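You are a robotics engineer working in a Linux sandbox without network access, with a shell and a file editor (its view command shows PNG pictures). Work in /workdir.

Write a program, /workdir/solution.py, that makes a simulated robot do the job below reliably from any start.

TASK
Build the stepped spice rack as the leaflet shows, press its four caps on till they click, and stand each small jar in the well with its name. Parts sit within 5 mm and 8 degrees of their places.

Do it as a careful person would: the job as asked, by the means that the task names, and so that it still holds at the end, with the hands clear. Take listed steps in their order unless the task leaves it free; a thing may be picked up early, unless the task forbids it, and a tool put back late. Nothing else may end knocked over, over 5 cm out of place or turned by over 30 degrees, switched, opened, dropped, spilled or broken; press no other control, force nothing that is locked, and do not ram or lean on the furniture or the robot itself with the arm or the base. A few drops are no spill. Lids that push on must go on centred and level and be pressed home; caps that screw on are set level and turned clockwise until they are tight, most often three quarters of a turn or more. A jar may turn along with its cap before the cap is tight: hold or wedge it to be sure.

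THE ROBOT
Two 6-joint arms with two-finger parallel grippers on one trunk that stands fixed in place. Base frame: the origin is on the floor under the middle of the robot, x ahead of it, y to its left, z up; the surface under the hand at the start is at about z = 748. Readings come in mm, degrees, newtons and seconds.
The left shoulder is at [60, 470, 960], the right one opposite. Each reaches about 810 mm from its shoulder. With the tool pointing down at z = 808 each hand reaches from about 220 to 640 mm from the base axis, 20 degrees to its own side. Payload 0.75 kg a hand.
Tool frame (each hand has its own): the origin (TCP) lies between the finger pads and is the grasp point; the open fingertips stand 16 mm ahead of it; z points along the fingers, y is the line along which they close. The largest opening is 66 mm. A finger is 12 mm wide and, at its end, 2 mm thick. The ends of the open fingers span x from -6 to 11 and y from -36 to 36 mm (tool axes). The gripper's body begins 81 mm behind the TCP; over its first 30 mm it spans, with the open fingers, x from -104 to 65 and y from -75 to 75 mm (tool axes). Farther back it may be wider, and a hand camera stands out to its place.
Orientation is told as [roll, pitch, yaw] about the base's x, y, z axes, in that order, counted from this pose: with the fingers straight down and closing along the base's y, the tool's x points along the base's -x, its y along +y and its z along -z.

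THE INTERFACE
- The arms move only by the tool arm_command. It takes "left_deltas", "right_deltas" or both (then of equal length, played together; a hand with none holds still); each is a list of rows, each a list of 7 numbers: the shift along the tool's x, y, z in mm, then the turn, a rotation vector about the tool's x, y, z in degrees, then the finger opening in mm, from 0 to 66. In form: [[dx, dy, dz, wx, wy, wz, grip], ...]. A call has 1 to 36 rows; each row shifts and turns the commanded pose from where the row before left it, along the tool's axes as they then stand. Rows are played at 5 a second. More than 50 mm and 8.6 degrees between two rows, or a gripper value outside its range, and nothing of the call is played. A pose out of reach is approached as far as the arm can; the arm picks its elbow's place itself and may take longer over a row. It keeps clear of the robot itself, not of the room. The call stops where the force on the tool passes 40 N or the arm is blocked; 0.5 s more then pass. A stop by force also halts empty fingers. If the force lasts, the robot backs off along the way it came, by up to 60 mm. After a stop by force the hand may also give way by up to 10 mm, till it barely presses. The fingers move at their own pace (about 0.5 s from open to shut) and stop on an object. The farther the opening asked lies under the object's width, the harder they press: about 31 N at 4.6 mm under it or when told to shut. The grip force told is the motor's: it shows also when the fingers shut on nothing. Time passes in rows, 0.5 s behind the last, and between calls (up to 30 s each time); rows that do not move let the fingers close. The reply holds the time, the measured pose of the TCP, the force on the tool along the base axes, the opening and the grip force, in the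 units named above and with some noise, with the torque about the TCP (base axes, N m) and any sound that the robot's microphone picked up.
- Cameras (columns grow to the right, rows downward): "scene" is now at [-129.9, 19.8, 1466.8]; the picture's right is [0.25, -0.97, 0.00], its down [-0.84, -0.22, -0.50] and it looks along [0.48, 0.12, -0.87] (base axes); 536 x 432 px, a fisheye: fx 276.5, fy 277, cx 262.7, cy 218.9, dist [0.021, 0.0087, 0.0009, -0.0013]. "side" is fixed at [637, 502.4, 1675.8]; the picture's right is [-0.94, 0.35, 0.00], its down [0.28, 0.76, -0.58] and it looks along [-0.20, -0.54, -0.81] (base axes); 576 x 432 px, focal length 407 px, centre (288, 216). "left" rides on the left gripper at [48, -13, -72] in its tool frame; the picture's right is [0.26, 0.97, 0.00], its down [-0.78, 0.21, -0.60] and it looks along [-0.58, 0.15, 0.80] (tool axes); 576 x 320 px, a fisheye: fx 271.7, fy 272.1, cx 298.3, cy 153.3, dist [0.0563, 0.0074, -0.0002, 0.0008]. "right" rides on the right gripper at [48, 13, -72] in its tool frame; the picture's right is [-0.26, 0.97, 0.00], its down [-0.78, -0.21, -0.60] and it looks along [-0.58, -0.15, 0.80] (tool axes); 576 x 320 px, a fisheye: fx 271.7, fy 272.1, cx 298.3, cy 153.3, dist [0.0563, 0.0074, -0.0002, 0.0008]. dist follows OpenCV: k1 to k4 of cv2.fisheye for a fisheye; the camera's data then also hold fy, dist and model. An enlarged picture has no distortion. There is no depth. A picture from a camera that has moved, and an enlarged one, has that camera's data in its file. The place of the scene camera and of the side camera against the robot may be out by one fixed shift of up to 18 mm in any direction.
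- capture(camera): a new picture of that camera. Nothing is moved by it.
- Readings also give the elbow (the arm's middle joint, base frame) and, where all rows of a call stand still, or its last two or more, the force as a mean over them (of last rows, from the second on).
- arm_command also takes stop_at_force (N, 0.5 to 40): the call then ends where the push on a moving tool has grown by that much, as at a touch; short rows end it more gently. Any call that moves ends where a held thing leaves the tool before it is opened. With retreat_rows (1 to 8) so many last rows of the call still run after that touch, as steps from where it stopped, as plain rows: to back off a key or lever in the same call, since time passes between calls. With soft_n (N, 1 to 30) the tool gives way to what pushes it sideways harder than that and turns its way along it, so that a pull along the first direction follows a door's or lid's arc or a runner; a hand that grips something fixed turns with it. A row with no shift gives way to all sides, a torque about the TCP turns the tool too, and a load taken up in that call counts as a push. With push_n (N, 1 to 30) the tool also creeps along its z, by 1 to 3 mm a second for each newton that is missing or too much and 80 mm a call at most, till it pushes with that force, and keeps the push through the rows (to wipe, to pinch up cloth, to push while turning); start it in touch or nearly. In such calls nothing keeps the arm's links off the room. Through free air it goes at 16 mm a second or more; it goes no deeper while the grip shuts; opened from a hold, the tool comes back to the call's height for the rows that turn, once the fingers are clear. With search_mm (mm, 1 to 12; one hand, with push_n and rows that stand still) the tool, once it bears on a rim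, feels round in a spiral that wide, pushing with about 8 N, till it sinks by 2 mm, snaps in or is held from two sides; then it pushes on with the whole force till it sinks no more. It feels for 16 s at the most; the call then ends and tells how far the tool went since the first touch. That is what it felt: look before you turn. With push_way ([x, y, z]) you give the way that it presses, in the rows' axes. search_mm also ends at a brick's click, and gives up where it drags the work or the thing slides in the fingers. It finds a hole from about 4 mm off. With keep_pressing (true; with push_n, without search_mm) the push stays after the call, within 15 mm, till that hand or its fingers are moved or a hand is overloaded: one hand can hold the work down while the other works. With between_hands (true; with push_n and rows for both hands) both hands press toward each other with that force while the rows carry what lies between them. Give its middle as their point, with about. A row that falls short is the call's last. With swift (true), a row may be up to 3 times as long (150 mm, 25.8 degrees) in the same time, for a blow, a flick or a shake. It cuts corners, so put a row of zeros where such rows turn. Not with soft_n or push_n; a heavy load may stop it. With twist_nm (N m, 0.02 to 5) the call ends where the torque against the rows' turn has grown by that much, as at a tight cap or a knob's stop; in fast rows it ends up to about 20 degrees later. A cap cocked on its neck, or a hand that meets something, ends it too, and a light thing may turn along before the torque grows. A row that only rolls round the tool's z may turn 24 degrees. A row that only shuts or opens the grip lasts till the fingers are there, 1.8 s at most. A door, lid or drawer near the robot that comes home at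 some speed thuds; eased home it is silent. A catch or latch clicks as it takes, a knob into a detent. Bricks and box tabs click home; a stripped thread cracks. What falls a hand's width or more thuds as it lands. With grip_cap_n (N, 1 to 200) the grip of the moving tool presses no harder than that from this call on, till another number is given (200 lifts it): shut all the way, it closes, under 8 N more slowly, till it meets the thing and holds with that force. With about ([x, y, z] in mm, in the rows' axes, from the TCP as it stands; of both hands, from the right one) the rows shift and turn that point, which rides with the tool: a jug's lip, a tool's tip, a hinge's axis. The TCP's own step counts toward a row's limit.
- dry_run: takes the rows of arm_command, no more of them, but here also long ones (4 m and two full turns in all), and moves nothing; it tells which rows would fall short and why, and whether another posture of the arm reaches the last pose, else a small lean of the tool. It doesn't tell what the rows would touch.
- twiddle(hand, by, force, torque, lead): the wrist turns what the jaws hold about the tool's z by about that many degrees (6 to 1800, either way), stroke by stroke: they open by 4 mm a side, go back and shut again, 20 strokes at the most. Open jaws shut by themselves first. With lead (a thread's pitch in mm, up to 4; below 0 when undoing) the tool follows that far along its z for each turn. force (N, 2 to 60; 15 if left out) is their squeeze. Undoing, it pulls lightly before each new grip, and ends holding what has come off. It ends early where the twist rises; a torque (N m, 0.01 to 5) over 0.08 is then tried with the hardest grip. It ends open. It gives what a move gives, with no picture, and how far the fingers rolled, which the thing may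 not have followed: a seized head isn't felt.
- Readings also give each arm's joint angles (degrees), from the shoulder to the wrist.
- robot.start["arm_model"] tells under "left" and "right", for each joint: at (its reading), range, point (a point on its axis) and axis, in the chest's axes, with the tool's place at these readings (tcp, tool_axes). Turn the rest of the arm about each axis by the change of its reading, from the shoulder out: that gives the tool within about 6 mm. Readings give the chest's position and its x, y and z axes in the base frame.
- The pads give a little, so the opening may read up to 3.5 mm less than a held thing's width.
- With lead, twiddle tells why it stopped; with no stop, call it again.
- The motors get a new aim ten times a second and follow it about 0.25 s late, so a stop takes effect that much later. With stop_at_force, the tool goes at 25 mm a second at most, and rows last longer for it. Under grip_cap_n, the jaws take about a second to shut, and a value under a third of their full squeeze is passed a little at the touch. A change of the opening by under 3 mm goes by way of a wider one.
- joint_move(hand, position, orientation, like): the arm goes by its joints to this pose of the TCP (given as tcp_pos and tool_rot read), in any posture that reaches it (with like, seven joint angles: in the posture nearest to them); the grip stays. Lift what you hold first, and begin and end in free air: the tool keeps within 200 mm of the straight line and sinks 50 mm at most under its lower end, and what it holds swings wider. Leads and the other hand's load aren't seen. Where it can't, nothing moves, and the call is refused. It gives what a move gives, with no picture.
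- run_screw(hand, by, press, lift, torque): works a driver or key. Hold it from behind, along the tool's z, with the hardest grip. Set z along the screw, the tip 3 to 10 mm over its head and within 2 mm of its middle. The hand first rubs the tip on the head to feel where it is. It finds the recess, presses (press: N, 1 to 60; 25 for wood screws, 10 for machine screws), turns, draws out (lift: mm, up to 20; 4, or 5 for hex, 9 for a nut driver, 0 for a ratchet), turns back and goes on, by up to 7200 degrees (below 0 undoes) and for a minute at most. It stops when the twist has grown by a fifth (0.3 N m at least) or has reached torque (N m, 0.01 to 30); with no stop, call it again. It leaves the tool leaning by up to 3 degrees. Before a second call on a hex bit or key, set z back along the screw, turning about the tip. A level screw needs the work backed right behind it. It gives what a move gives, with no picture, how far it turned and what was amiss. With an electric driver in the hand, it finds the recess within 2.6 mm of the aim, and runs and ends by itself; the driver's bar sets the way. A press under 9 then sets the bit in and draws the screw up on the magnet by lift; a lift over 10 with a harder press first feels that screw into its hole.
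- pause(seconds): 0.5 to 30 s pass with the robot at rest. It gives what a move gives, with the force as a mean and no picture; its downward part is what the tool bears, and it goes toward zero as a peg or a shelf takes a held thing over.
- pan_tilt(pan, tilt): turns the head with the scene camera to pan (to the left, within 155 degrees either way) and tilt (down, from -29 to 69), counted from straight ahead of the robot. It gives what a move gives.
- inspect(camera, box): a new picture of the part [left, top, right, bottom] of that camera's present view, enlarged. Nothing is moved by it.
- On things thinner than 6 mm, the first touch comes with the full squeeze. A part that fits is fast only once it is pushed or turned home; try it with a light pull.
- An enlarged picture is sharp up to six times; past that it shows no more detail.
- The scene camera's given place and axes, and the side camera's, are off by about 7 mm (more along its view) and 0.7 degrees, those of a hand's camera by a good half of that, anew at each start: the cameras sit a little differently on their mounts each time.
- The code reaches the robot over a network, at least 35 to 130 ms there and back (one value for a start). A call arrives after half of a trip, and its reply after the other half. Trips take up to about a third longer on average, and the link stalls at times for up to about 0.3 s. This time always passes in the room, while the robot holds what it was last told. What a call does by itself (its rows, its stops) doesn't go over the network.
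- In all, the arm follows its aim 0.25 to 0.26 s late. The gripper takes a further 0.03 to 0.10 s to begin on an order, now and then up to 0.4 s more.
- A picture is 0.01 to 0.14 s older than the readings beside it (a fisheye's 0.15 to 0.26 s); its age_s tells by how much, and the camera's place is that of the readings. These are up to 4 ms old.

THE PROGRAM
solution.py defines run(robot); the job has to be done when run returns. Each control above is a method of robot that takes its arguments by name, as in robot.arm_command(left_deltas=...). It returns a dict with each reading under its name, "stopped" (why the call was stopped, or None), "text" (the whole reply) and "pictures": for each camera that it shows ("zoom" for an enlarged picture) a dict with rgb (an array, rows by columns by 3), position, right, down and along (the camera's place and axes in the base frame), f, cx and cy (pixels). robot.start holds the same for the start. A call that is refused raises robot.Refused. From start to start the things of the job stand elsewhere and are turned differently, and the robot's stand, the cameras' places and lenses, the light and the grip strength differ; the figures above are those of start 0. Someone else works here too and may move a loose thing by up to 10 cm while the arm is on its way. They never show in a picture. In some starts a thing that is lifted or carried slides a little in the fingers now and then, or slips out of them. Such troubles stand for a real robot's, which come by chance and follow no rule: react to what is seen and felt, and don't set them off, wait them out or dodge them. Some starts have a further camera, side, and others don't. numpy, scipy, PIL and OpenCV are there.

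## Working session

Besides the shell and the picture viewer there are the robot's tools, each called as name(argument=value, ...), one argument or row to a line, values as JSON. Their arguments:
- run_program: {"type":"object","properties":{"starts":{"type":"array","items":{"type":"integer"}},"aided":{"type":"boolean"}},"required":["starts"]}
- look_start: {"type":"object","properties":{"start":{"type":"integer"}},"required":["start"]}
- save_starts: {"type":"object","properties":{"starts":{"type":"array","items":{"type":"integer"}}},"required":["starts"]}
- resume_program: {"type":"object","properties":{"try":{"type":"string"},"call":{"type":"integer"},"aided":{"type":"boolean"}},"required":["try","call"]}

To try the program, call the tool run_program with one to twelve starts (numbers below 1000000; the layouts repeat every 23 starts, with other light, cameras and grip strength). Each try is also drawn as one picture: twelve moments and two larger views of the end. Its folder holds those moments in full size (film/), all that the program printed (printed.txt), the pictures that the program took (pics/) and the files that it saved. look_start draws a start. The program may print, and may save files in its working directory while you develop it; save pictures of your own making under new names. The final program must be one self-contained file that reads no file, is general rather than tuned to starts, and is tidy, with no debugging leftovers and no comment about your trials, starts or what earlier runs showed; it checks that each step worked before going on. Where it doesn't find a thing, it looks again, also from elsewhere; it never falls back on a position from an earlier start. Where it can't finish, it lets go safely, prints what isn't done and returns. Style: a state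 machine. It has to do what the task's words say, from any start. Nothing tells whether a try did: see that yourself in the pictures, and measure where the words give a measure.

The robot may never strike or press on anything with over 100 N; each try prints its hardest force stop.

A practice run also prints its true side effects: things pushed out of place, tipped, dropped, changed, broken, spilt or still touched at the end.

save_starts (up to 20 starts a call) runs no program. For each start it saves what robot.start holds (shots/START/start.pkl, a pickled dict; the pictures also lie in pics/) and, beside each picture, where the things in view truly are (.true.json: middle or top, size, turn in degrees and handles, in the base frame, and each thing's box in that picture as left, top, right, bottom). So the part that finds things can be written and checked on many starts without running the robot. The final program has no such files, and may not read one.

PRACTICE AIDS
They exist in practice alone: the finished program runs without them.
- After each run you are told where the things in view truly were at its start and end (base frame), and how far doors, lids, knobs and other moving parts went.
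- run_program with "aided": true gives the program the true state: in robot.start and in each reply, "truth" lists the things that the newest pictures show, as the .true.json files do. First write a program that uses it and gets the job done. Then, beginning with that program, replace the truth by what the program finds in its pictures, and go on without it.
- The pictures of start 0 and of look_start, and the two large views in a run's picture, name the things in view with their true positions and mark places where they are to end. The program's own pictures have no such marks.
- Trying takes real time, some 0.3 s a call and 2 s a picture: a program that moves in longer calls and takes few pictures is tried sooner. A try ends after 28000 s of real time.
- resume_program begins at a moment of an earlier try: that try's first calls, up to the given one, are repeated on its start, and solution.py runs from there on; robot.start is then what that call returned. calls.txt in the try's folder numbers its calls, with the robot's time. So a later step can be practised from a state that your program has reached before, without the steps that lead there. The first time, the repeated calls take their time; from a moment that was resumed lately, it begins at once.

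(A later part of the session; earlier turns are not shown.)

```bash
cd /workdir/dev; cat parts/p50_arm.py parts/p75_world.py
```

```text
# ----------------------------------------------------------------------------------------------
# Arms: calibration against what the hand camera sees, and moves that allow for sag and friction
# ----------------------------------------------------------------------------------------------

ROWS_PER_CALL = 36


class Bumped(Exception):
    """A move was stopped before its end."""


class Listener:
    """Passes calls on to the robot, and counts the sounds that its replies report."""

    def __init__(self, robot):
        self.start, self.Refused = robot.start, robot.Refused
        self.robot, self.sounds = robot, collections.Counter()

    def call(self, control, **arguments):
        reply = getattr(self.robot, control)(**arguments)
        self.sounds.update(re.findall(r"[a-z]+", " ".join(re.findall(r"heard:(.*)", reply["text"]))))
        return reply


class Calibration:
    """Maps an arm's joint readings to where its tool and its camera truly are."""

    JOINTS, BASE, SAG, MOUNT = slice(0, 6), slice(6, 12), slice(12, 18), slice(18, 24)
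    PRIOR = np.array([1.2, 2.0, 2.0, 2.5, 2.5, 2.5, 10.0, 10.0, 4.0, 0.3, 0.3, 0.5,
                      1e-3, 0.06, 0.1, 0.6, 0.6, 1e-3, 3.5, 3.5, 3.5, 0.45, 0.45, 0.45])
    NOISE = np.diag(np.array([0.45, 0.45, 0.45, 0.12, 0.12, 0.12]) ** 2)

    def __init__(self, linkage, mount):
        self.linkage, self.mount = linkage, mount
        self.values = np.zeros(len(self.PRIOR))
        self.covariance = np.diag(self.PRIOR**2)
        self.sightings = []
        self.local = np.zeros(6)

    @property
    def shoulder(self):
        return self.linkage.shoulder + self.values[self.BASE][:3]

    def offsets(self, q):
        return self.values[self.JOINTS] + self.values[self.SAG] * self.linkage.weight(q)

    def modelled(self, q):
        return nudged(self.linkage.forward(q + self.offsets(q)), self.values[self.BASE],
                      self.linkage.shoulder)

    def tool(self, q):
        return nudged(self.modelled(q), self.local)

    def camera(self, tool):
        return tool @ nudged(self.mount, self.values[self.MOUNT])

    def rough_joints(self, tools):
        """Joint angles for many poses at once, without the small terms."""
        base = nudged(np.eye(4), self.values[self.BASE], self.linkage.shoulder)
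        return self.linkage.solve(inverse(base) @ tools) - self.values[self.JOINTS]

    def joints(self, tool):
        """The readings at which the tool is at this pose; NaN if it is out of reach."""
        q = self.rough_joints(nudged(tool, -self.local))
        return q - self.values[self.SAG] * self.linkage.weight(q)

    def slope(self, q):
        """The camera's modelled pose, and its twist for a unit of each value."""
        tool = self.modelled(q)
        camera = self.camera(tool)
        joints = self.linkage.jacobian(q + self.offsets(q), camera[:3, 3])
        base = np.eye(6)
        base[:3, 3:] = np.radians(np.cross(np.eye(3), camera[:3, 3] - self.linkage.shoulder)).T
        return camera, np.hstack([joints, base, joints * self.linkage.weight(q),
                                  np.kron(np.eye(2), tool[:3, :3])])

    def doubt(self, q):
        """Covariance of the camera's pose at these readings."""
        slope = self.slope(q)[1]
        return slope @ self.covariance @ slope.T + 2.0 * self.NOISE

    def learn(self, q, camera, information):
        """Adds a measured camera pose and fits all values anew."""
        weight = np.linalg.inv(np.linalg.inv(information + 1e-6 * np.eye(6)) + self.NOISE)
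        self.sightings.append((q, camera, weight))
        del self.sightings[12:-24]
        for _ in range(2):
            normal, push = np.diag(self.PRIOR**-2), -self.values / self.PRIOR**2
            for readings, seen, weight in self.sightings:
                expected, slope = self.slope(readings)
                miss = twist_between(expected, seen)
                if len(self.sightings) > 4:
                    weight = weight / math.sqrt(1.0 + miss @ weight @ miss / 20.0)
                normal += slope.T @ weight @ slope
                push += slope.T @ weight @ miss
            self.covariance = np.linalg.inv(normal)
            self.values = self.values + self.covariance @ push
        tool = camera @ inverse(self.camera(np.eye(4)))
        self.local = twist_between(self.modelled(q), tool)


class Arm:
    """One arm with its gripper. Poses are true ones, in the frame of the head camera's survey."""

    GIVE = np.array([0.14, 0.14, 0.13, 0.55, 0.45, 0.55])
    FRICTION = np.array([0.17, 0.10, 0.37, 0.15, 0.15, 0.15])
    LOADED_FRICTION = np.array([0.0, 0.09, 0.0, 0.0, 0.0, 0.0])

    def __init__(self, robot, hand):
        self.robot, self.hand = robot, hand
        self.side = 1.0 if hand == "left" else -1.0
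        shoulder = np.add(robot.start["arm_model"][hand]["point"][1], robot.start["chest position"])
        self.linkage = Linkage(shoulder, hand == "left")
        self.read(robot.start)
        self.aim = self.reading
        self.opening = FULL_OPENING
        self.held, self.grasp = None, None
        told = View(robot.start["pictures"][hand]).told
        self.calibration = Calibration(self.linkage, inverse(self.reading) @ told)
        self.parking = self.linkage.solve(pose((150.0, 720.0 * self.side, 1100.0),
                                               tool_axes(60.0 * self.side)))

    def read(self, reply):
        turn = Rotation.from_euler("xyz", reply[self.hand + "_tool_rot"], degrees=True)
        self.reading = pose(reply[self.hand + "_tcp_pos"], turn.as_matrix() @ FINGERS_DOWN)
        self.q = self.linkage.solve(self.reading)
        self.width = reply[self.hand + "_width"]
        self.force = np.array(reply[self.hand + "_wrist_force"])
        self.reply = reply

    @property
    def tool(self):
        return self.calibration.tool(self.q)

    @property
    def load(self):
        """The pose of the held part."""
        return self.tool @ inverse(self.grasp)

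    @property
    def parked(self):
        return np.abs(self.q - self.parking).max() < 8.0

    def effort(self, tool, point):
        """Ranks tool poses by their strain, and like ones by how far from the camera a point is."""
        return strain(self.calibration.joints(tool)) + 0.002 * place(inverse(tool), point)[0]

    def screens(self):
        """The arm as bodies that hide things from other cameras, each with a margin."""
        points = self.linkage.chain(self.q)[1]
        found = [(Body(gripper_shape(self.width, HAND_BOXES), self.tool), 3.0)]
        for start, end in zip(points[1:3], points[2:4]):
            axes = Rotation.align_vectors(end - start, UP)[0].as_matrix()
            link = Shape().drum(0, 0, LINK_RADIUS, -40.0, length(end - start) + 40.0)
            found.append((Body(link, pose(start, axes)), 10.0))
        return found

    def yielding(self, q, force, point=None):
        """How far the joints give way to a force on the tool."""
        return self.GIVE * np.degrees(force @ self.linkage.jacobian(q, point)[:3]) / 1000.0

    def lead(self, q, way):
        """How far the command must run ahead of joints that move this way."""
        weight = self.linkage.weight(q)
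        friction = self.FRICTION + self.LOADED_FRICTION * np.abs(weight)
        lead = np.sign(way) * friction - self.GIVE * weight
        if self.held:
            middle = place(self.linkage.forward(q) @ inverse(self.grasp), self.held.shape.middle)
            lead += self.yielding(q, WEIGHTS[self.held.kind] * UP, middle)
        return lead

    def swing(self, q):
        """A move by the joints through free air; unlike rows, it leaves no drift in the command."""
        aim = self.linkage.forward(q + self.lead(q, q - self.q))
        angles = Rotation.from_matrix(aim[:3, :3] @ FINGERS_DOWN).as_euler("xyz", degrees=True)
        try:
            self.read(self.robot.call("joint_move", hand=self.hand, position=aim[:3, 3].tolist(),
                                      orientation=angles.tolist(),
                                      like=np.insert(q, 2, 0.0).tolist()))
        except self.robot.Refused:
            log("   REFUSED", __import__('sys').exc_info()[1])
            return self.travel([q])
        self.aim = self.reading if self.reply["stopped"] else aim
        if self.reply["stopped"]:
            raise Bumped(self.reply["stopped"])

    def rows(self, aims):
        """The rows that lead the command through these poses, split where a step is too long."""
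        rows = []
        for aim in aims:
            twist = twist_between(self.aim, aim)
            count = math.ceil(max(length(twist[:3]) / 49.0, length(twist[3:]) / 8.4, 1e-6))
            for stop in [nudged(self.aim, twist * k / count) for k in range(1, count)] + [aim]:
                step = inverse(self.aim) @ stop
                rows.append([*step[:3, 3].tolist(), *rotation_vector(step[:3, :3]).tolist(),
                             float(self.opening)])
                self.aim = stop
        return rows

    def aims(self, path, push):
        """The commands that take the joints along a path, with a push (N, world axes) at the tool."""
        if not np.isfinite(path).all():
            raise Bumped("out of reach")
        q, lead, aims = self.q, self.linkage.solve(self.aim) - self.q, []
        friction = lead - self.lead(q, np.zeros(6))
        for target, force in zip(path, np.broadcast_to(push, (len(path), 3))):
            give = self.yielding(target, force)
            way = np.where(np.abs(target - q) < 0.02, target - q + give, target - q)
            lead = self.lead(target, np.zeros(6))
            most = self.lead(target, np.ones(6)) - lead
            friction = np.clip(friction + 2.0 * most * way / 0.16, -most, most)
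            aims.append(self.linkage.forward(target + lead + friction + give))
            q = target
        return aims

    def play(self, aims):
        send({self: self.rows(aims)})

    def follow(self, path, push=0.0):
        """Moves through joint readings, a row each."""
        self.play(self.aims(path, push))

    def relax(self):
        """Sets the command so that the hand pushes on nothing."""
        self.play([self.linkage.forward(self.q + self.lead(self.q, np.zeros(6)))])

    def travel(self, stations):
        """Rows along straight lines in joint space, easing in and out."""
        fine = np.vstack([np.linspace(a, b, 40) for a, b in zip([self.q, *stations], stations)])
        tools = np.array([self.linkage.forward(q) for q in fine])
        steps = np.abs(np.diff(tools, axis=0))
        effort = np.maximum(np.linalg.norm(steps[:, :3, 3], axis=1) / 42.0,
                            np.linalg.norm(steps[:, :3, :3], axis=(1, 2)) / 0.18)
        effort = np.r_[0.0, np.cumsum(effort + 1e-9)]
        rows = math.ceil(effort[-1]) + 2
        pace = np.minimum(np.minimum(np.arange(rows), np.arange(rows)[::-1]) + 1.0, 3.0)
        marks = effort[-1] * np.cumsum(pace) / pace.sum()
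        self.follow(np.array([np.interp(marks, effort, joint) for joint in fine.T]).T)

    def lifted(self, tool, rise):
        """The posture with the tool this much higher, drawn in where the reach would not do."""
        wrist = place(tool, -WRIST_TO_TCP * UP) - self.calibration.shoulder
        reach = max(length(wrist), 598.0 - rise / 30.0)
        excess = length(wrist[:2]) - math.sqrt(max(reach**2 - (wrist[2] + rise) ** 2, 0.0))
        inward = -max(excess, 0.0) * unit(wrist * (1, 1, 0))
        return self.calibration.joints(shifted(tool, rise * UP + inward))

    def column(self, tool, first, last):
        """Moves straight up or down between two heights over a pose, slowly near the pose."""
        marks = np.linspace(math.sqrt(first + 4.0), math.sqrt(last + 4.0),
                            math.ceil(abs(last - first) / 10.0) + 2)[1:] ** 2 - 4.0
        self.follow(np.array([self.lifted(tool, rise) for rise in marks]))

    def go(self, tool):
        """A short move through free air."""
        q = self.calibration.joints(tool)
        if not np.isfinite(q).all():
            raise Bumped("out of reach")
        self.swing(q)

    def path(self, tools):
        return np.array([self.calibration.joints(tool) for tool in tools])

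    def slide(self, tools, push=0.0):
        """A move in touch with things, a row for each tool pose."""
        self.follow(self.path(tools), push)

    def lean(self, tool, push):
        """Pushes (N, world axes) on what the tool touches at this pose."""
        q = self.calibration.joints(tool)
        give = self.yielding(q, push)
        self.play([self.linkage.forward(q + self.lead(q, give) + give)] * 2)

    def grip(self, opening):
        self.opening = opening
        self.play([self.aim])


def send(rows):
    """Plays the rows of one arm, or as many rows of each arm together."""
    robot, count = next(iter(rows)).robot, min(map(len, rows.values()))
    for first in range(0, count, ROWS_PER_CALL):
        reply = robot.call("arm_command", **{arm.hand + "_deltas": own[first:first + ROWS_PER_CALL]
                                             for arm, own in rows.items()})
        for arm in rows:
            arm.read(reply)
            arm.aim = arm.reading if reply["stopped"] else arm.aim
        if reply["stopped"]:
            raise Bumped(reply["stopped"])


# ----------------------------------------------------------------------------------------------
# What is known of the bench, kept up to date by looking
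# ----------------------------------------------------------------------------------------------

class Head:
    """The scene camera, which stays turned to the bench."""

    def __init__(self, robot):
        self.robot = robot
        robot.call("pan_tilt", pan=0.0, tilt=48.0)
        self.wide = View(robot.call("capture", camera="scene")["pictures"]["scene"])
        self.correction = np.eye(4)

    def enlarged(self, centre, half):
        """An enlarged picture of a square that lies within the camera's view."""
        size = np.array([self.wide.width, self.wide.height])
        half = int(np.clip(half, size[0] / 12.0, size[1] / 2.0))
        centre = np.clip(np.round(centre).astype(int), half, size - half)
        box = [*(centre - half).tolist(), *(centre + half).tolist()]
        view = View(self.robot.call("inspect", camera="scene", box=box)["pictures"]["zoom"])
        view.frame = self.correction @ view.told
        return view

    def zoom(self, part, margin=0.0):
        """An enlarged picture of a part and this much around it."""
        radius = 0.62 * length(np.subtract(*part.shape.bounds())) + margin
        half = radius * self.wide.focal[0] / length(part.middle - self.wide.position)
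        return self.enlarged(self.wide.project(part.middle), half)

    def tiles(self, columns=5, rows=2):
        """Enlarged pictures that together cover the bench."""
        pixels = self.wide.project(box_points((*BENCH_LOW + 30.0, TABLE_TOP),
                                              (*BENCH_HIGH - 20.0, TABLE_TOP + 80.0), 150.0))
        low, high = pixels.min(axis=0), pixels.max(axis=0)
        half = 0.55 * max((high - low) / (columns, rows))
        return [self.enlarged((u, v), half) for v in np.linspace(low[1] + half, high[1] - half, rows)
                for u in np.linspace(low[0] + half, high[0] - half, columns)]

    def correct(self, view):
        self.correction = view.frame @ inverse(view.told)
        self.wide.frame = self.correction @ self.wide.told


class World:
    """The arms, the cameras and the parts whose places are known."""

    PICTURE_DELAY = 0.5

    def __init__(self, robot):
        self.robot = Listener(robot)
        self.arms = [Arm(self.robot, hand) for hand in HANDS]
        self.head = None
        self.parts = []
        stand = Shape().box((-300, -650, 0), (185, 650, 835))
        for arm in self.arms:
            stand.drum(*arm.linkage.shoulder[:2], 110.0, 835, 1020)
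        self.stand = Part("robot", np.eye(4), shape=stand)

    def one(self, kind):
        return next(part for part in self.parts if part.kind == kind)

    def rack(self):
        """The plinth, then all that is mounted on it."""
        return sorted((part for part in self.parts if part.mounted),
                      key=lambda part: part.kind != "plinth")

    def loose(self):
        held = [arm.held for arm in self.arms]
        return [part for part in self.parts if part.loose and part not in held]

    def neighbours(self, part, point):
        return [other for other in self.loose() if other is not part
                and other.shape.distance(place(inverse(other.frame), [point]))[0] < 70.0]

    def obstacles(self, *left_out):
        return [part for part in self.parts if part not in left_out] + [self.stand]

    def missing(self, kind):
        """The names of the parts of a kind whose places are not known."""
        names = list(STOCK[kind])
        for part in self.parts:
            if part.kind == kind:
                names.remove(part.name)
        return names

    # Pictures

    def screened(self, views):
        screens = [screen for arm in self.arms for screen in arm.screens()]
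        for view in views:
            view.screens = screens
        return views

    def hand_view(self, arm):
        """A picture of the hand camera at its calibrated pose."""
        time.sleep(self.PICTURE_DELAY)
        calibration = arm.calibration
        reply = self.robot.call("capture", camera=arm.hand)
        view = View(reply["pictures"][arm.hand])
        arm.q = arm.linkage.solve(view.told @ inverse(calibration.mount))
        view.frame = calibration.camera(arm.tool)
        unsure = math.sqrt(calibration.covariance.diagonal()[calibration.MOUNT][:3].max())
        view.screens = [(Body(gripper_shape(arm.width, HAND_BOXES[:1]), arm.tool), 0.4 + unsure)]
        if arm.held:
            arm.held.frame = arm.load
        return view

    def look(self, arm, doubts=(), head=None, rivals=()):
        """Measures the hand camera's pose together with those of some parts.

        Each doubt is a group of parts, the spread of its pose and the centre of its turns; head is
        a part that the head camera is to show too; rivals are other poses that the first doubted
        part may be in. Returns the fit, or None if the pictures do not bear the scene out.
        """
        view = self.hand_view(arm)
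        zooms = self.screened([self.head.zoom(head)]) if head else []
        prior = arm.calibration.doubt(arm.q)
        unsure = np.trace(prior[:3, :3]) > 25.0
        riding = [view, view.screens[0][0]] + ([arm.held] if arm.held else [])
        near = [part for part in self.parts if part.kind != "leaflet"
                and (length(part.middle - view.position) < 520.0 or part.kind == "board")]
        near += [part for group, *_ in doubts for part in group if part not in near]
        before = {thing: thing.frame for thing in riding + zooms + near}

        def fitted(frames):
            restore(frames)
            unknowns = [Unknown(*doubt) for doubt in doubts]
            unknowns.append(Unknown(riding, np.linalg.cholesky(prior)))
            unknowns += [Unknown(zoom, spread(0.5)) for zoom in zooms]
            return Fit([view] + zooms, near, unknowns).run(*((4000, 8) if unsure else (800, 1)))

        fit = fitted(before)
        if rivals:
            unknown, part = fit.unknowns[0], doubts[0][0][0]
            if not part.round or fit.merit(unknown) < 1.1:
                frame = fit.better_pose(unknown, rivals)
                fit = fit if frame is None else fitted({**before, part: frame})
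        fit.doubted = [unknown.members for unknown in fit.unknowns[:len(doubts)]
                       if not fit.bears_out(unknown)]
        share, count = fit.support()
        self.shown(fit)  # DEV
        if share < (0.65 if unsure else 0.5) or count < (12 if doubts else 25):
            restore(before)
            return None
        for unknown in fit.unknowns:
            if unknown.members in fit.doubted:
                fit.drop(unknown)
        covariance = fit.unknowns[len(doubts)].covariance
        arm.calibration.learn(arm.q, view.frame, np.linalg.inv(covariance) - np.linalg.inv(prior))
        if arm.held and [arm.held] not in fit.doubted:
            arm.grasp = inverse(arm.held.frame) @ arm.tool
        return fit

    def follow_rack(self, views):
        """Finds the rack anew in pictures of the head camera; tells whether it had been moved."""
        rack, was = self.rack(), self.one("plinth").frame
        others = [part for part in self.parts if not part.mounted]
        rests = [flat_pose(0, 0, BOARD_TOP, yaw_of(was) + turn) for turn in range(-40, 41, 2)]
        plan = Plan(views, was[:2, 3] - 380.0, was[:2, 3] + 380.0)
        found = []
        for frame in [was, *plan.search(SHAPES["plinth"], rests, was[:2, 3] - 120.0,
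                                        was[:2, 3] + 120.0, 4, pieces=80)]:
            restore({part: frame @ part.seated for part in rack})
            fit = Fit(views, rack, [Unknown(rack, spread((2.5, 2.5, 0), (0, 0, 0.8)))], others)
            found.append((fit.run(400).support()[0] + 0.08 * (frame is was), rack[0].frame))
        share, frame = max(found, key=lambda entry: entry[0])
        log("  rack", [(round(s, 2), twist_between(was, f)[[0, 1, 5]].round(1).tolist()) for s, f in found[:3]])
        frame = frame if share > 0.45 else was
        restore({part: frame @ part.seated for part in rack})
        return np.abs(twist_between(was, frame) * (1, 1, 1, 3, 3, 3)).max() > 3.5

    def refresh(self, views, parts):
        """Corrects parts by calibrated views; forgets and returns those that have gone."""
        gone = []
        for part in parts:
            unknown = Unknown(*part.doubt((2.5, 2.5, 0.0), (0.0, 0.0, 1.5)))
            fit = Fit(views, [part], [unknown], self.parts).run(200)
            log("     near %s %.2f of %d" % (part.name, fit.support()[0], len(fit.matched)), unknown.twist[[0, 1, 5]])
            if not fit.bears_out(unknown):
                fit.drop(unknown)
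                if len(fit.matched) > 20 and fit.support()[0] < 0.25:
                    gone.append(part)
        self.parts = [part for part in self.parts if part not in gone]
        return gone

    def shown(self, fit):  # DEV
        pass  # DEV

    # Moving about

    def clearance(self, arm, terrain, path, margin, opening):
        """The least height of the hand and its load over the things near a path of postures."""
        tools = np.array([arm.calibration.tool(q) for q in path])
        gaps = [terrain.finger_gap(tools, opening, margin), terrain.arm_gap(arm, path, tools, margin)]
        if arm.held:
            points = place(inverse(arm.grasp), body_points(arm.held.shape, 14.0))
            gaps.append(terrain.gap(tools, points, margin))
        return np.min(gaps)

    def transit(self, arm, goal, opening=None):
        """Takes one hand to a posture, with the other out of its way."""
        self.park(arm)
        self.move(arm, goal, opening)

    def move(self, arm, goal, opening=None):
        """Goes up as far as needed, across with a new opening, and down."""
        terrain = Terrain(self.obstacles(arm.held), floor=BOARD_TOP + JAR_HEIGHT - 10.0)
        rises = (15.0, 35.0, 55.0, 80.0, 115.0, 155.0, 200.0, 260.0)
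        ups, downs = (list(itertools.takewhile(
            lambda q: np.isfinite(q).all(),
            [end] + [arm.lifted(arm.calibration.tool(end), rise) for rise in rises]))
            for end in (arm.q, goal))
        best = (0.0, None, None)
        for up, down in sorted(itertools.product(range(len(ups)), range(len(downs))), key=sum):
            steps = math.ceil(np.abs(downs[down] - ups[up]).max() / 3.0) + 2
            room = self.clearance(arm, terrain, np.linspace(ups[up], downs[down], steps), 22.0,
                                  max(arm.width, opening or 0.0))
            if room > best[0]:
                best = room, ups[1:up + 1], downs[down::-1]
            if room > 18.0:
                break
        room, climb, descent = best
        if room < 18: log("   transit room %.0f" % room)  # DEV
        if descent is None:
            raise Bumped("no free way")
        if opening is not None and abs(opening - arm.opening) > 0.5:
            if climb:
                arm.travel(climb)
            climb, arm.opening = [], opening
        arm.travel(climb + descent)

    def park(self, *busy):
        for arm in self.arms:
            if arm not in busy and not arm.parked:
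                self.move(arm, arm.parking)

    def touch(self, points, part):
        """The easiest way to set shut fingertips on one of these points of a part, or None."""
        frames = [pose(point) for point in points]
        planner = Planner(self.arms, Part("cap", frames[0]), self.obstacles(part), TOUCHES)
        return planner.easiest(frames)

    def visit(self, arm, spot, number, facing):
        """Takes the hand camera to one of its viewpoints, if it can to one along a direction."""
        options = self.viewpoints(arm, spot, 190.0) or self.viewpoints(arm, spot)
        sights = [arm.calibration.camera(arm.calibration.tool(q))[:3, 2] for q in options]
        square = np.abs(np.reshape(sights, (-1, 3)) @ facing)
        options = [q for q, share in zip(options, square) if share >= 0.75 * square.max()]
        if options:
            self.transit(arm, options[round(0.382 * number * len(options)) % len(options)],
                         FULL_OPENING)
        return bool(options)

    def viewpoints(self, arm, spot, distance=260.0):
        """Easy postures, clear of everything, from which the hand camera looks at a spot."""
        mount = arm.calibration.mount
        tools = np.array([pose(spot, axes) @ pose(-mount[:3, 3] - distance * mount[:3, 2])
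                          for axes in (tool_axes(heading, tilt) for heading in range(-180, 180, 30)
                                       for tilt in (-30, -10, 10, 30))])
        q = arm.calibration.rough_joints(tools)
        easy = strain(q) < 1.5
        q, tools, terrain = q[easy], tools[easy], Terrain(self.obstacles(arm.held))
        if not len(q):
            return []
        room = np.minimum(terrain.finger_gap(tools, FULL_OPENING, 40.0),
                          terrain.arm_gap(arm, q, tools, 40.0))
        return list(q[(room > 30.0) & (tools[:, 2, 3] > BOARD_TOP + 130.0)])

    # Finding things

    def survey(self):
        """Parks the arms and finds the board and all that the head camera can see on it."""
        for arm in self.arms:
            arm.swing(arm.parking)
        self.head = Head(self.robot)
        views = self.screened(self.head.tiles())
        board = find_board(views)
        if board is None:
            return None
        self.head.correct(views[0])
        self.parts = [board]
        self.discover(views)
        return views

    def discover(self, views, witnesses=(), low=BENCH_LOW, high=BENCH_HIGH):
        """Searches pictures from one place for the parts that are missing."""
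        kinds = [kind for kind in STOCK if self.missing(kind)]
        if kinds:
            finder = Finder(views, self.parts, witnesses, low, high)
            for kind in kinds:
                self.parts += finder.find(kind, self.missing(kind))

    def review(self, views, witnesses=()):
        """Tests the loose parts against pictures, and forgets those that are not borne out."""
        loose = self.loose()
        self.parts = [part for part in self.parts if part not in loose]
        finder = Finder(views, self.parts, witnesses)
        for kind in HOVER:
            candidates = [twin for part in loose if part.kind == kind
                          for twin in finder.levels(kind, part.frame)]
            self.parts += finder.choose(candidates, self.missing(kind))

    def sift(self, views, witnesses):
        """Searches the ground under each hand view for the parts that are missing."""
        for view in views:
            ahead = view.frame[:3, 2]
            centre = view.position + ahead * (BOARD_TOP - view.position[2]) / ahead[2]
            self.discover([view], witnesses, centre[:2] - 200.0, centre[:2] + 200.0)

    def find_front(self, views):
        """Turns the plinth's frame so that its FRONT label faces -x; tells if that is sure."""
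        plinth = self.one("plinth")
        turned = plinth.frame @ flat_pose(0, 0, 0, 180)
        votes = [way * (contrast - 0.38) for view in views
                 for way, frame in ((1, plinth.frame), (-1, turned))
                 if (contrast := label_contrast(view, frame, self.parts)) is not None]
        log("front", np.round(votes, 2))
        if sum(votes) < 0.0:
            plinth.frame = turned
        if abs(sum(votes)) > 0.1:
            plinth.seated = np.eye(4)
        return plinth.mounted

    def calibrate(self, arm, spots):
        """Looks at each spot from the posture that teaches most about the arm."""
        views = []
        for spot in spots:
            options = self.viewpoints(arm, spot)
            if options:
                self.transit(arm, max(options, key=lambda q: np.linalg.slogdet(
                    arm.calibration.doubt(q))[1] - 0.006 * np.abs(q - arm.q).max()), FULL_OPENING)
                fit = self.look(arm)
                if fit:
                    views.append(fit.views[0])
        return views


def restore(frames):
    for thing, frame in frames.items():
        thing.frame = frame
```

```bash
cd /workdir/dev; cat parts/p70_planning.py parts/p80_seats.py
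```

```text
# ----------------------------------------------------------------------------------------------
# Planning: where there is room, how a part can be held, and by which transfers it gets home
# ----------------------------------------------------------------------------------------------

JOINT_LOW = np.array([-120.0, -70.0, 15.0, -160.0, 8.0, -168.0])
JOINT_HIGH = np.array([150.0, 67.0, 160.0, 160.0, 120.0, 168.0])
HOVER = {"side": 35.0, "shelf": 35.0, "rail": 35.0, "jar": 35.0, "cap": 30.0}
BERTH = 5.0
HAND_POINTS = np.vstack([box_points(low, high, 22.0) for low, high in HAND_BOXES])


def strain(q):
    """How awkward a posture is: 0 is easy, 3 is barely usable, infinite is out of reach."""
    spare = np.minimum(q - JOINT_LOW, JOINT_HIGH - q)
    cost = (np.maximum(1.0 - spare / (25.0, 20.0, 30.0, 30.0, 22.0, 20.0), 0.0) ** 2).sum(axis=-1)
    return np.where((spare > 0.0).all(axis=-1), 6.0 * cost, np.inf)


def body_points(shape, pitch=8.0):
    """Points on the solids of a shape."""
    points = [box_points(low, high, pitch) for low, high in shape.boxes]
    return np.vstack(points + shape.corners())


def surroundings(shape, frame, margin):
    """The room around a shape at a pose, as a thing to keep clear of."""
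    low, high = shape.bounds()
    return Part("room", frame, shape=Shape().box(low - margin, high + margin))


class Terrain:
    """The height of whatever stands on the bench, for keeping the hand clear of it."""

    STEP, LOW, HIGH = 2.0, np.array([60.0, -800.0]), np.array([1100.0, 800.0])

    def __init__(self, parts, floor=TABLE_TOP, berth=0.0):
        """Loose parts count as wider by the berth."""
        self.height = np.full(self.cells(self.HIGH), floor, np.float32)
        around = berth * np.array([about_z(angle)[:, 0] for angle in range(0, 360, 45)])[:, None]
        solids = [np.vstack(place(part.frame, corners) + around * part.loose)
                  for part in parts for corners in part.shape.corners()]
        for corners in sorted(solids, key=lambda points: points[:, 2].max()):
            outline = cv2.convexHull(self.cells(corners)[:, ::-1].astype(np.int32))
            cv2.fillConvexPoly(self.height, outline, max(float(corners[:, 2].max()), floor))
        self.widened = {}

    def cells(self, points):
        return np.rint((points[..., :2] - self.LOW) / self.STEP).astype(int)

    def level(self, points, margin):
        """The greatest height within a margin around each point."""
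        if margin not in self.widened:
            size = 2 * round(margin / self.STEP) + 1
            brush = cv2.getStructuringElement(cv2.MORPH_ELLIPSE, (size, size))
            self.widened[margin] = cv2.dilate(self.height, brush)
        cells = np.clip(self.cells(points), 0, np.array(self.height.shape) - 1)
        return self.widened[margin][cells[..., 0], cells[..., 1]]

    def gap(self, frames, points, margin):
        """For each frame, the least height of its points over the things within a margin."""
        world = points @ frames[:, :3, :3].transpose(0, 2, 1) + frames[:, None, :3, 3]
        return (world[..., 2] - self.level(world, margin)).min(axis=1)

    def finger_gap(self, tools, opening, margin):
        depths = (0, 5, 10, 16, 23, 31, 40, 50, 62, 76, 92)
        return self.gap(tools, finger_points(opening, depths, 4).reshape(-1, 3), margin)

    def opening(self, tool, width):
        """The widest of a few openings around a width at which the fingers touch nothing."""
        for spare, margin in ((16.0, 6.0), (12.0, 4.0), (9.0, 2.0), (7.0, 0.0)):
            if self.finger_gap(tool[None], min(width + spare, FULL_OPENING), margin)[0] > -0.5:
                return min(width + spare, FULL_OPENING)
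        return width + 5.0

    def arm_gap(self, arm, q, tools, margin):
        """As gap, for the gripper's body and the forearm."""
        wrists = tools[:, :3, 3] - WRIST_TO_TCP * tools[:, :3, 2]
        forearm = np.linspace(wrists, arm.linkage.elbow(q), 7)
        below = forearm[..., 2] - LINK_RADIUS - self.level(forearm, LINK_RADIUS)
        return np.minimum(self.gap(tools, HAND_POINTS, margin), below.min(axis=0))


class Grasp:
    """The tool's pose in a part's frame, the width between the fingers, and how poor a hold it is."""

    def __init__(self, tool, width, cost):
        self.tool, self.width, self.cost = tool, width, cost

    @classmethod
    def at(cls, point, axes, depth, width, cost):
        """The grasp whose fingertips reach a depth beyond a point."""
        return cls(pose(point, axes) @ pose(depth * UP - FINGERTIP), width, cost)


def grasps_for(kind):
    """All ways to hold a part; the fingers always close across its own vertical."""
    found = []
    for tilt in range(-30, 61, 10):
        lean, dip = (tilt / 45.0) ** 2 + (tilt < 0) * 0.8, 5.7 * abs(math.sin(math.radians(tilt)))
        if kind == "side":
            found += [Grasp.at((x, 0, z), tool_axes(heading, tilt), 0.0, 10.0, lean + cost)
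                      for heading in (0, 180)
                      for x, z, cost in ((15, 42, 0.0), (38, 50, 0.6), (-2, 56, 0.6), (63, 70, 2.0))]
        elif kind == "shelf":
            found += [Grasp.at((0, y, 1.5 + dip), tool_axes(heading, tilt), 0.0, 56.0,
                               lean + (y / 75.0) ** 2 + (y / 62.0) ** 6)
                      for heading in (-90, 90) for y in range(-80, 81, 20)]
        elif kind == "rail":
            found += [Grasp.at((0, end * y, 4.0 + dip), tool_axes(heading, tilt), 0.0, 10.0,
                               lean + ((y - 70.0) / 20.0) ** 2)
                      for heading in (-90, 90) for end in (-1, 1) for y in (60, 75, 90, 100)]
        elif kind == "jar":
            found.append(Grasp.at((0, 0, 62), tool_axes(0, tilt), 6.0, 2 * JAR_RADIUS, lean))
        else:
            found += [Grasp.at((x, 0, 10.5 + abs(x) / 2), tool_axes(0, tilt), 5.0, 2 * CAP_RADIUS,
                               lean + abs(x)) for x in (0, -3, 3)]
    for tilt in (*range(-150, -29, 15), *range(30, 151, 15)):
        if kind == "jar":
            found.append(Grasp.at((0, 0, 42), tool_axes(0, tilt), 8.0, 2 * JAR_RADIUS, 1.5))
        elif kind == "cap":
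            found.append(Grasp.at((0, 0, 8.5), tool_axes(0, tilt), 3.0, 2 * CAP_RADIUS, 2.0))
    return [grasp for grasp in found
            if SHAPES[kind].distance(place(grasp.tool, HAND_POINTS)).min() > 9.0]


GRASPS = {kind: grasps_for(kind) for kind in HOVER}
TOUCHES = [Grasp(pose(axes=tool_axes(0, tilt)) @ pose(-FINGERTIP - (np.clip(tilt / 3, -5, 5), 0, 0)),
                 0.0, (tilt / 30.0) ** 2) for tilt in range(-30, 51, 10)]
SYMMETRIES = {kind: np.array([flat_pose(0, 0, 0, turn) for turn in range(0, 360, step)])
              for kind, step in (("side", 360), ("shelf", 360), ("rail", 180), ("jar", 10),
                                 ("cap", 15))}


class Transfer:
    """One arm takes a part at one pose and puts it down at another."""

    def __init__(self, arm, grasp, start, end, final, cost):
        self.arm, self.grasp, self.start, self.end = arm, grasp, start, end
        self.final, self.cost = final, cost


class Planner:
    """Finds the cheapest chain of transfers for one part, by way of free places on the bench."""

    TRANSFER, CARE, HOPE, LONGEST = 5.0, 2.0, 0.6, 4

    def __init__(self, arms, part, others, grasps=None, berth=0.0):
        self.arms, self.part, self.others = arms, part, others
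        self.board = next(other for other in others if other.kind == "board")
        self.terrain = Terrain(others, berth=berth)
        self.grasps = grasps or GRASPS[part.kind]

    def rate(self, arm, frame):
        """The cost of holding the part at this pose: a row for each symmetry, a column a grasp."""
        kind = self.part.kind
        tools = (frame @ SYMMETRIES[kind])[:, None] @ np.array([g.tool for g in self.grasps])
        cost = np.full(tools.shape[:2], np.inf)
        usable = (tools[..., 2, 2] < -0.42) & (np.abs(tools[..., 2, 1]) < 0.3)
        tools = tools[usable]
        q = arm.calibration.rough_joints(tools)
        raised = arm.calibration.rough_joints(pose(HOVER[kind] * UP) @ tools)
        costs = strain(q) + 0.25 * strain(raised) + 4.0 * tools[:, 2, 1] ** 2
        usable[usable] = reached = np.isfinite(costs)
        tools, q, costs = tools[reached], q[reached], costs[reached]
        if len(tools):
            opening, terrain = self.grasps[0].width + 4.0, self.terrain
            costs[terrain.finger_gap(tools, opening, 0.0) < -0.5] = np.inf
            costs[terrain.arm_gap(arm, q, tools, 8.0) < 4.0] = np.inf
            for margin in (2.0, 4.0, 8.0):
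                costs += 3.0 / margin * (terrain.finger_gap(tools, opening, margin) < -0.5)
            cost[usable] = costs + 1.0 * (terrain.arm_gap(arm, q, tools, 18.0) < 10.0)
        return cost

    def easiest(self, frames):
        """The easiest way to have a hand on the part at one of these poses, or None."""
        best = None
        own = np.array([grasp.cost for grasp in self.grasps])
        for (rank, frame), arm in itertools.product(enumerate(frames), self.arms):
            if best and best.cost < 0.02 * rank:
                break
            costs = self.rate(arm, frame) + own + 0.02 * rank
            spin, grasp = np.unravel_index(costs.argmin(), costs.shape)
            if costs.min() < (best.cost if best else np.inf):
                spun = frame @ SYMMETRIES[self.part.kind][spin]
                best = Transfer(arm, self.grasps[grasp], spun, spun, False, costs.min())
        return best

    def free_places(self, reserved=()):
        """Poses in which the part would rest on the board or the table with room around it."""
        kind = self.part.kind
        rests = [flat_pose(0, 0, 0, yaw) for yaw in ([0] if self.part.round else range(0, 360, 30))]
        pitch = 25.0 if self.part.round else 40.0
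        if self.part.round and not self.part.upright:
            low, high = self.part.shape.bounds()
            lying = pose((-high[2] / 2, 0, high[0]), rotation((0, 90, 0)))
            rests += [flat_pose(0, 0, 0, yaw) @ lying for yaw in range(0, 360, 45)]
            pitch = 55.0
        ticks = [np.arange(low + 25.0, high - 25.0, pitch) for low, high in zip(TABLE_LOW, TABLE_HIGH)]
        spots = place(self.board.frame, [(x, y, 0.0) for x, y in itertools.product(*ticks)])
        spots[:, 2] = level_under(self.board, spots)
        frames = np.array([shifted(rest, spot) for spot in spots for rest in rests])
        points = body_points(self.part.shape, 12.0)
        world = points @ frames[:, :3, :3].transpose(0, 2, 1) + frames[:, None, :3, 3]
        floor = world[..., 2].min(axis=1, keepdims=True)
        local = place(inverse(self.board.frame), world)[..., :2]
        free = ((local > TABLE_LOW + 10.0) & (local < TABLE_HIGH - 10.0)).all(axis=(1, 2))
        free &= (Terrain([*self.others, *reserved]).level(world, 8.0) < floor + 2.5).all(axis=1)
        borne = level_under(self.board, world) > floor - 2.5
        free &= borne.mean(axis=1) > (0.99 if kind != "shelf" else 0.8)
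        return list(frames[free])

    def put_down(self, known):
        """A transfer to a known or a near place, which ends before the fingers touch down."""
        grasp = self.grasps[0]
        tips = place(grasp.tool, finger_points(grasp.width, (0.0, 16.0), 4).reshape(-1, 3))
        places = known + sorted(self.free_places(),
                                key=lambda frame: length(frame[:3, 3] - self.part.position))
        lowest = [place(frame, tips)[:, 2].min() - level_under(self.board, frame[:3, 3])
                  for frame in places]
        return self.easiest([shifted(frame, max(1.0 - height, 0.0) * UP)
                             for frame, height in zip(places, lowest)])

    def route(self, goal=None, reserved=()):
        """Transfers to the goal, or without one to any free place; None if there are none."""
        places = [self.part.frame] + ([goal] if goal is not None else [])
        rated = {}
        if goal is not None:
            direct = self.cheapest(places, rated, True)
            if direct and direct[0].cost < 2 * self.TRANSFER + 3.0:
                return direct
        places += self.free_places(reserved)
        return self.cheapest(places, rated, goal is not None) if len(places) > 1 else None

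    def cheapest(self, places, rated, to_goal):
        """Shortest paths over hoped-for costs, which are worked out as paths come to use them."""
        own = np.array([grasp.cost for grasp in self.grasps])
        spots = np.array([place(frame, self.part.shape.middle) for frame in places])
        costs = np.empty((len(self.arms), len(places), len(own)))
        for hand, arm in enumerate(self.arms):
            away = np.linalg.norm(spots - arm.linkage.shoulder, axis=1)
            hope = self.HOPE + np.maximum(away - 560.0, 0.0) / 60.0 + np.where(away > 900, np.inf, 0)
            costs[hand] = hope[:, None]
        ends = [1] if to_goal else range(1, len(places))
        detour = np.linalg.norm(spots[:, None] - spots[:1 + to_goal], axis=2).sum(axis=1) / 400.0
        detour[:1 + to_goal] = 0.0
        wanted = [(hand, spot) for hand in range(len(self.arms)) for spot in (0, ends[0])]
        while True:
            for hand, spot in wanted:
                if (hand, spot) not in rated:
                    care = self.CARE if to_goal and spot == 1 else 1.0
                    rated[hand, spot] = care * self.rate(self.arms[hand], places[spot])
                costs[hand, spot] = rated[hand, spot].min(axis=0)
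            best = np.r_[0.0, np.full(len(places) - 1, np.inf)]
            legs, finishes = [], []
            for _ in range(self.LONGEST):
                taken = best[:, None] + costs
                holding = taken.min(axis=1) + own + self.TRANSFER
                put = (holding[:, None] + costs).transpose(1, 0, 2).reshape(len(places), -1)
                legs.append((taken.argmin(axis=1), put.argmin(axis=1)))
                best = put.min(axis=1) + detour
                finishes.append(best[ends])
            count, end = np.unravel_index(np.argmin(finishes), np.shape(finishes))
            total, spot, steps = finishes[count][end], ends[end], []
            if not np.isfinite(total):
                return None
            for sources, choices in legs[count::-1]:
                hand, grasp = divmod(choices[spot], len(own))
                steps.insert(0, (hand, grasp, sources[hand, grasp], spot))
                spot = sources[hand, grasp]
            wanted = [(hand, spot) for hand, _, *spots in steps for spot in spots
                      if (hand, spot) not in rated or costs[hand, spot, 0] != rated[hand, spot][:, 0].min()]
            if not wanted:
                break
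        symmetries = SYMMETRIES[self.part.kind]
        return [Transfer(self.arms[hand], self.grasps[grasp],
                         *(places[spot] @ symmetries[rated[hand, spot][:, grasp].argmin()]
                           for spot in (start, end)), to_goal and end == 1, total)
                for hand, grasp, start, end in steps]
# ----------------------------------------------------------------------------------------------
# The leaflet's steps, and the motions by which a part is worked into its place
# ----------------------------------------------------------------------------------------------

# How a kind of part is mounted: the points at which it goes in, the kind that carries it, and the
# heights over its seat at which it first touches, at which it sticks if it is not lined up, down to
# which it is tried, and under which it counts as home.
Joint = collections.namedtuple("Joint", "feet carrier entry stuck tried home")
BACK, LEFT = np.eye(3)[:2]
EAR = 3.5
ENDS = ((0, SIDE_Y, 0), (0, -SIDE_Y, 0))
JOINTS = {"side": Joint(((75, 0, 0), (-75, 0, 0)), "plinth", GROOVE_DEPTH, GROOVE_DEPTH, 5.5, 4.5),
          "shelf": Joint(ENDS, "side", PEG_HEIGHT, PEG_HEIGHT, 16.0, 6.0),
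          "rail": Joint(ENDS, "side", 20.0, 10.0, 3.0, 4.5),
          "jar": Joint(((0, 0, 0),), "shelf", WELL_DEPTH, WELL_DEPTH, 0.0, 4.0),
          "cap": Joint(((0, 0, 0),), "side", PEG_HEIGHT - SHELF_THICKNESS, 7.0, 0.0, 10.0)}


class Seat:
    """A part's place in the plinth's frame, and the part once it is there."""

    def __init__(self, kind, name, position, words):
        self.kind, self.name, self.words = kind, name, words
        self.frame = pose(position)
        self.feet = place(self.frame, JOINTS[kind].feet)
        self.part = None


def leaflet_seats():
    """All places, in the order in which the leaflet has them filled."""
    floor = PLINTH_HEIGHT - GROOVE_DEPTH
    ends = {"left": SIDE_Y, "right": -SIDE_Y}
    tiers = {"light shelf": LOW_PEG, "dark shelf": HIGH_PEG}
    seats = [Seat("side", "side", (0, y, floor), f"{end} side") for end, y in ends.items()]
    seats += [Seat("shelf", name, (x, 0, floor + z), name) for name, (x, z) in tiers.items()]
    seats += [Seat("cap", "cap", (x, y, floor + z + SHELF_THICKNESS), f"{end} cap of the {name}")
              for name, (x, z) in tiers.items() for end, y in ends.items()]
    seats.append(Seat("rail", "rail", (RAIL_SEAT[0], 0, floor + RAIL_SEAT[1]), "rail"))
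    for name, (x, z) in reversed(tiers.items()):
        height = floor + z + SHELF_THICKNESS - WELL_DEPTH
        seats += [Seat("jar", spice, (x, (well - 2) * WELL_PITCH, height), f"{spice} jar")
                  for well, spice in enumerate(reversed(WELLS[name]))]
    return seats


def rack_doubt(rack):
    """How the plinth, with all that is on it, may have slid."""
    return rack, own_spread(rack[0].frame, (1.5, 1.5, 0.0), (0.0, 0.0, 0.4)), rack[0].position


class Path:
    """The offsets of a part's feet from their places, row by row."""

    def __init__(self, offsets):
        self.offsets = [offsets]

    def move(self, change, steps):
        start = self.offsets[-1]
        self.offsets += [start + change * (step + 1) / steps for step in range(steps)]
        return self

    def sweep(self, way):
        """Once to and fro."""
        steps = 4 * round(0.6 + np.abs(way).max() / 1.8)
        self.move(0.0, steps)
        for step in range(1, steps):
            self.offsets[-1 - step] -= way * math.sin(2 * math.pi * step / steps)
        return self


class Socket:
    """A seat as it stands now: it follows the measured poses of the parts that carry it.

    Offsets are in the rack's axes, a row for each foot; spin is the part's turn in its seat.
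    """

    def __init__(self, seat, rack, spin):
        self.seat, self.rack, self.spin = seat, rack, spin
        self.plinth, self.joint, self.count = rack[0], JOINTS[seat.kind], len(seat.feet)
        bearers = [part for part in rack if part.kind == self.joint.carrier]
        self.carriers = [min(bearers, key=lambda part: part.shape.distance(
            place(inverse(part.seated), [foot]))[0]) for foot in seat.feet]

    @property
    def broadside(self):
        """The direction from which the heights of both feet show best; zero for a single foot."""
        return self.plinth.frame[:3, :3] @ unit(np.cross(UP, self.seat.feet[0] - self.seat.feet[-1]))

    def anchors(self):
        """How far each opening is from where the plinth alone would have it."""
        into, mouths = inverse(self.plinth.frame), self.seat.feet + self.joint.entry * UP
        return np.array([place(into @ part.frame @ inverse(part.seated), mouth) - mouth
                         for part, mouth in zip(self.carriers, mouths)])

    def frame(self, offsets):
        """The part's pose with its feet at these offsets."""
        offsets = self.anchors() + offsets
        span = self.seat.feet[0] - self.seat.feet[-1]
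        turn = np.degrees(np.cross(span, offsets[0] - offsets[-1]) / max(span @ span, 1.0))
        moved = nudged(self.seat.frame, np.r_[offsets.mean(axis=0), turn])
        return self.plinth.frame @ moved @ self.spin

    def over(self, heights):
        return self.frame(np.multiply.outer(heights, UP))

    def miss(self, frame):
        """The offsets of a part at this pose."""
        feet = place(inverse(self.plinth.frame) @ frame @ inverse(self.spin), self.joint.feet)
        return feet - self.seat.feet - self.anchors()

    def holds(self, frame, height):
        """Whether a part at this pose is in line with the openings and under a height."""
        miss = self.miss(frame)
        return np.abs(miss[:, :2]).max() < 3.8 and miss[:, 2].max() < height

    def doubts(self):
        """Sets the mounted parts back to their seats, and tells how they may have shifted."""
        for part in self.rack:
            part.frame = self.plinth.frame @ part.seated
        return [rack_doubt(self.rack)] + [
            part.doubt((0.5, 0.4, 0.0), (0.6 * (part.kind == "side"), 0.0, 0.15), part.frame)
            for part in dict.fromkeys(self.carriers) if part is not self.plinth]

    def rivals(self, lowest):
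        """The poses in which each foot has either sunk to a height or stayed on top."""
        levels = sorted({lowest, self.joint.stuck, self.joint.entry})
        return [self.over(heights) for heights in itertools.product(levels, repeat=self.count)]

    def approach(self, rise):
        """A pose over the openings; a shelf keeps to the front, clear of the step behind it."""
        return self.frame((self.joint.entry + rise) * UP
                          - 7.0 * (self.seat.kind == "shelf") * BACK)

    def way_in(self, first, attempt):
        """Poses from just over the openings down; later attempts aim a little off, this way or that."""
        kind, entry = self.seat.kind, self.joint.entry
        leading = (np.arange(self.count) == first)[:, None]
        if kind == "side":
            path = self.side_path(leading)
        else:
            path = Path((entry + 2.5 + 4.0 * ~leading) * UP).move(-4.5 * UP, 3)
        if kind == "shelf":
            path.sweep(1.8 * BACK * leading).move(-(3.0 + ~leading) * UP, 3)
            path.sweep(2.5 * BACK * ~leading)
        elif kind == "jar":
            path.sweep(1.8 * BACK).sweep(2.0 * LEFT)
        path.move(self.joint.tried * UP - path.offsets[-1], 4)
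        aside = 1.3 * (attempt > 2) * rotation((0, 0, 150.0 * attempt))[:, 0]
        return [self.frame(offsets + aside) for offsets in path.offsets]

    def side_path(self, leading):
        """One corner dips into the groove short of its end and is drawn there; the other follows."""
        ahead = BACK if leading[0, 0] else -BACK
        path = Path((self.joint.entry + 2.5 + 7.0 * ~leading) * UP - 3.5 * ahead)
        path.move(-5.0 * UP, 3).sweep(2.2 * LEFT).move(-2.5 * UP * leading, 1).move(6.5 * ahead, 4)
        return path.move(-7.0 * UP * ~leading - ahead, 3).sweep(2.2 * LEFT * ~leading)

    def way_out(self, frame):
        """Poses that lift a part straight off the openings and level it."""
        miss = self.miss(frame)
        clear = miss * (1, 1, 0) + (self.joint.entry + 7.0) * UP
        return [self.frame(offsets) for offsets in np.linspace(miss, clear, 7)[1:]]
```

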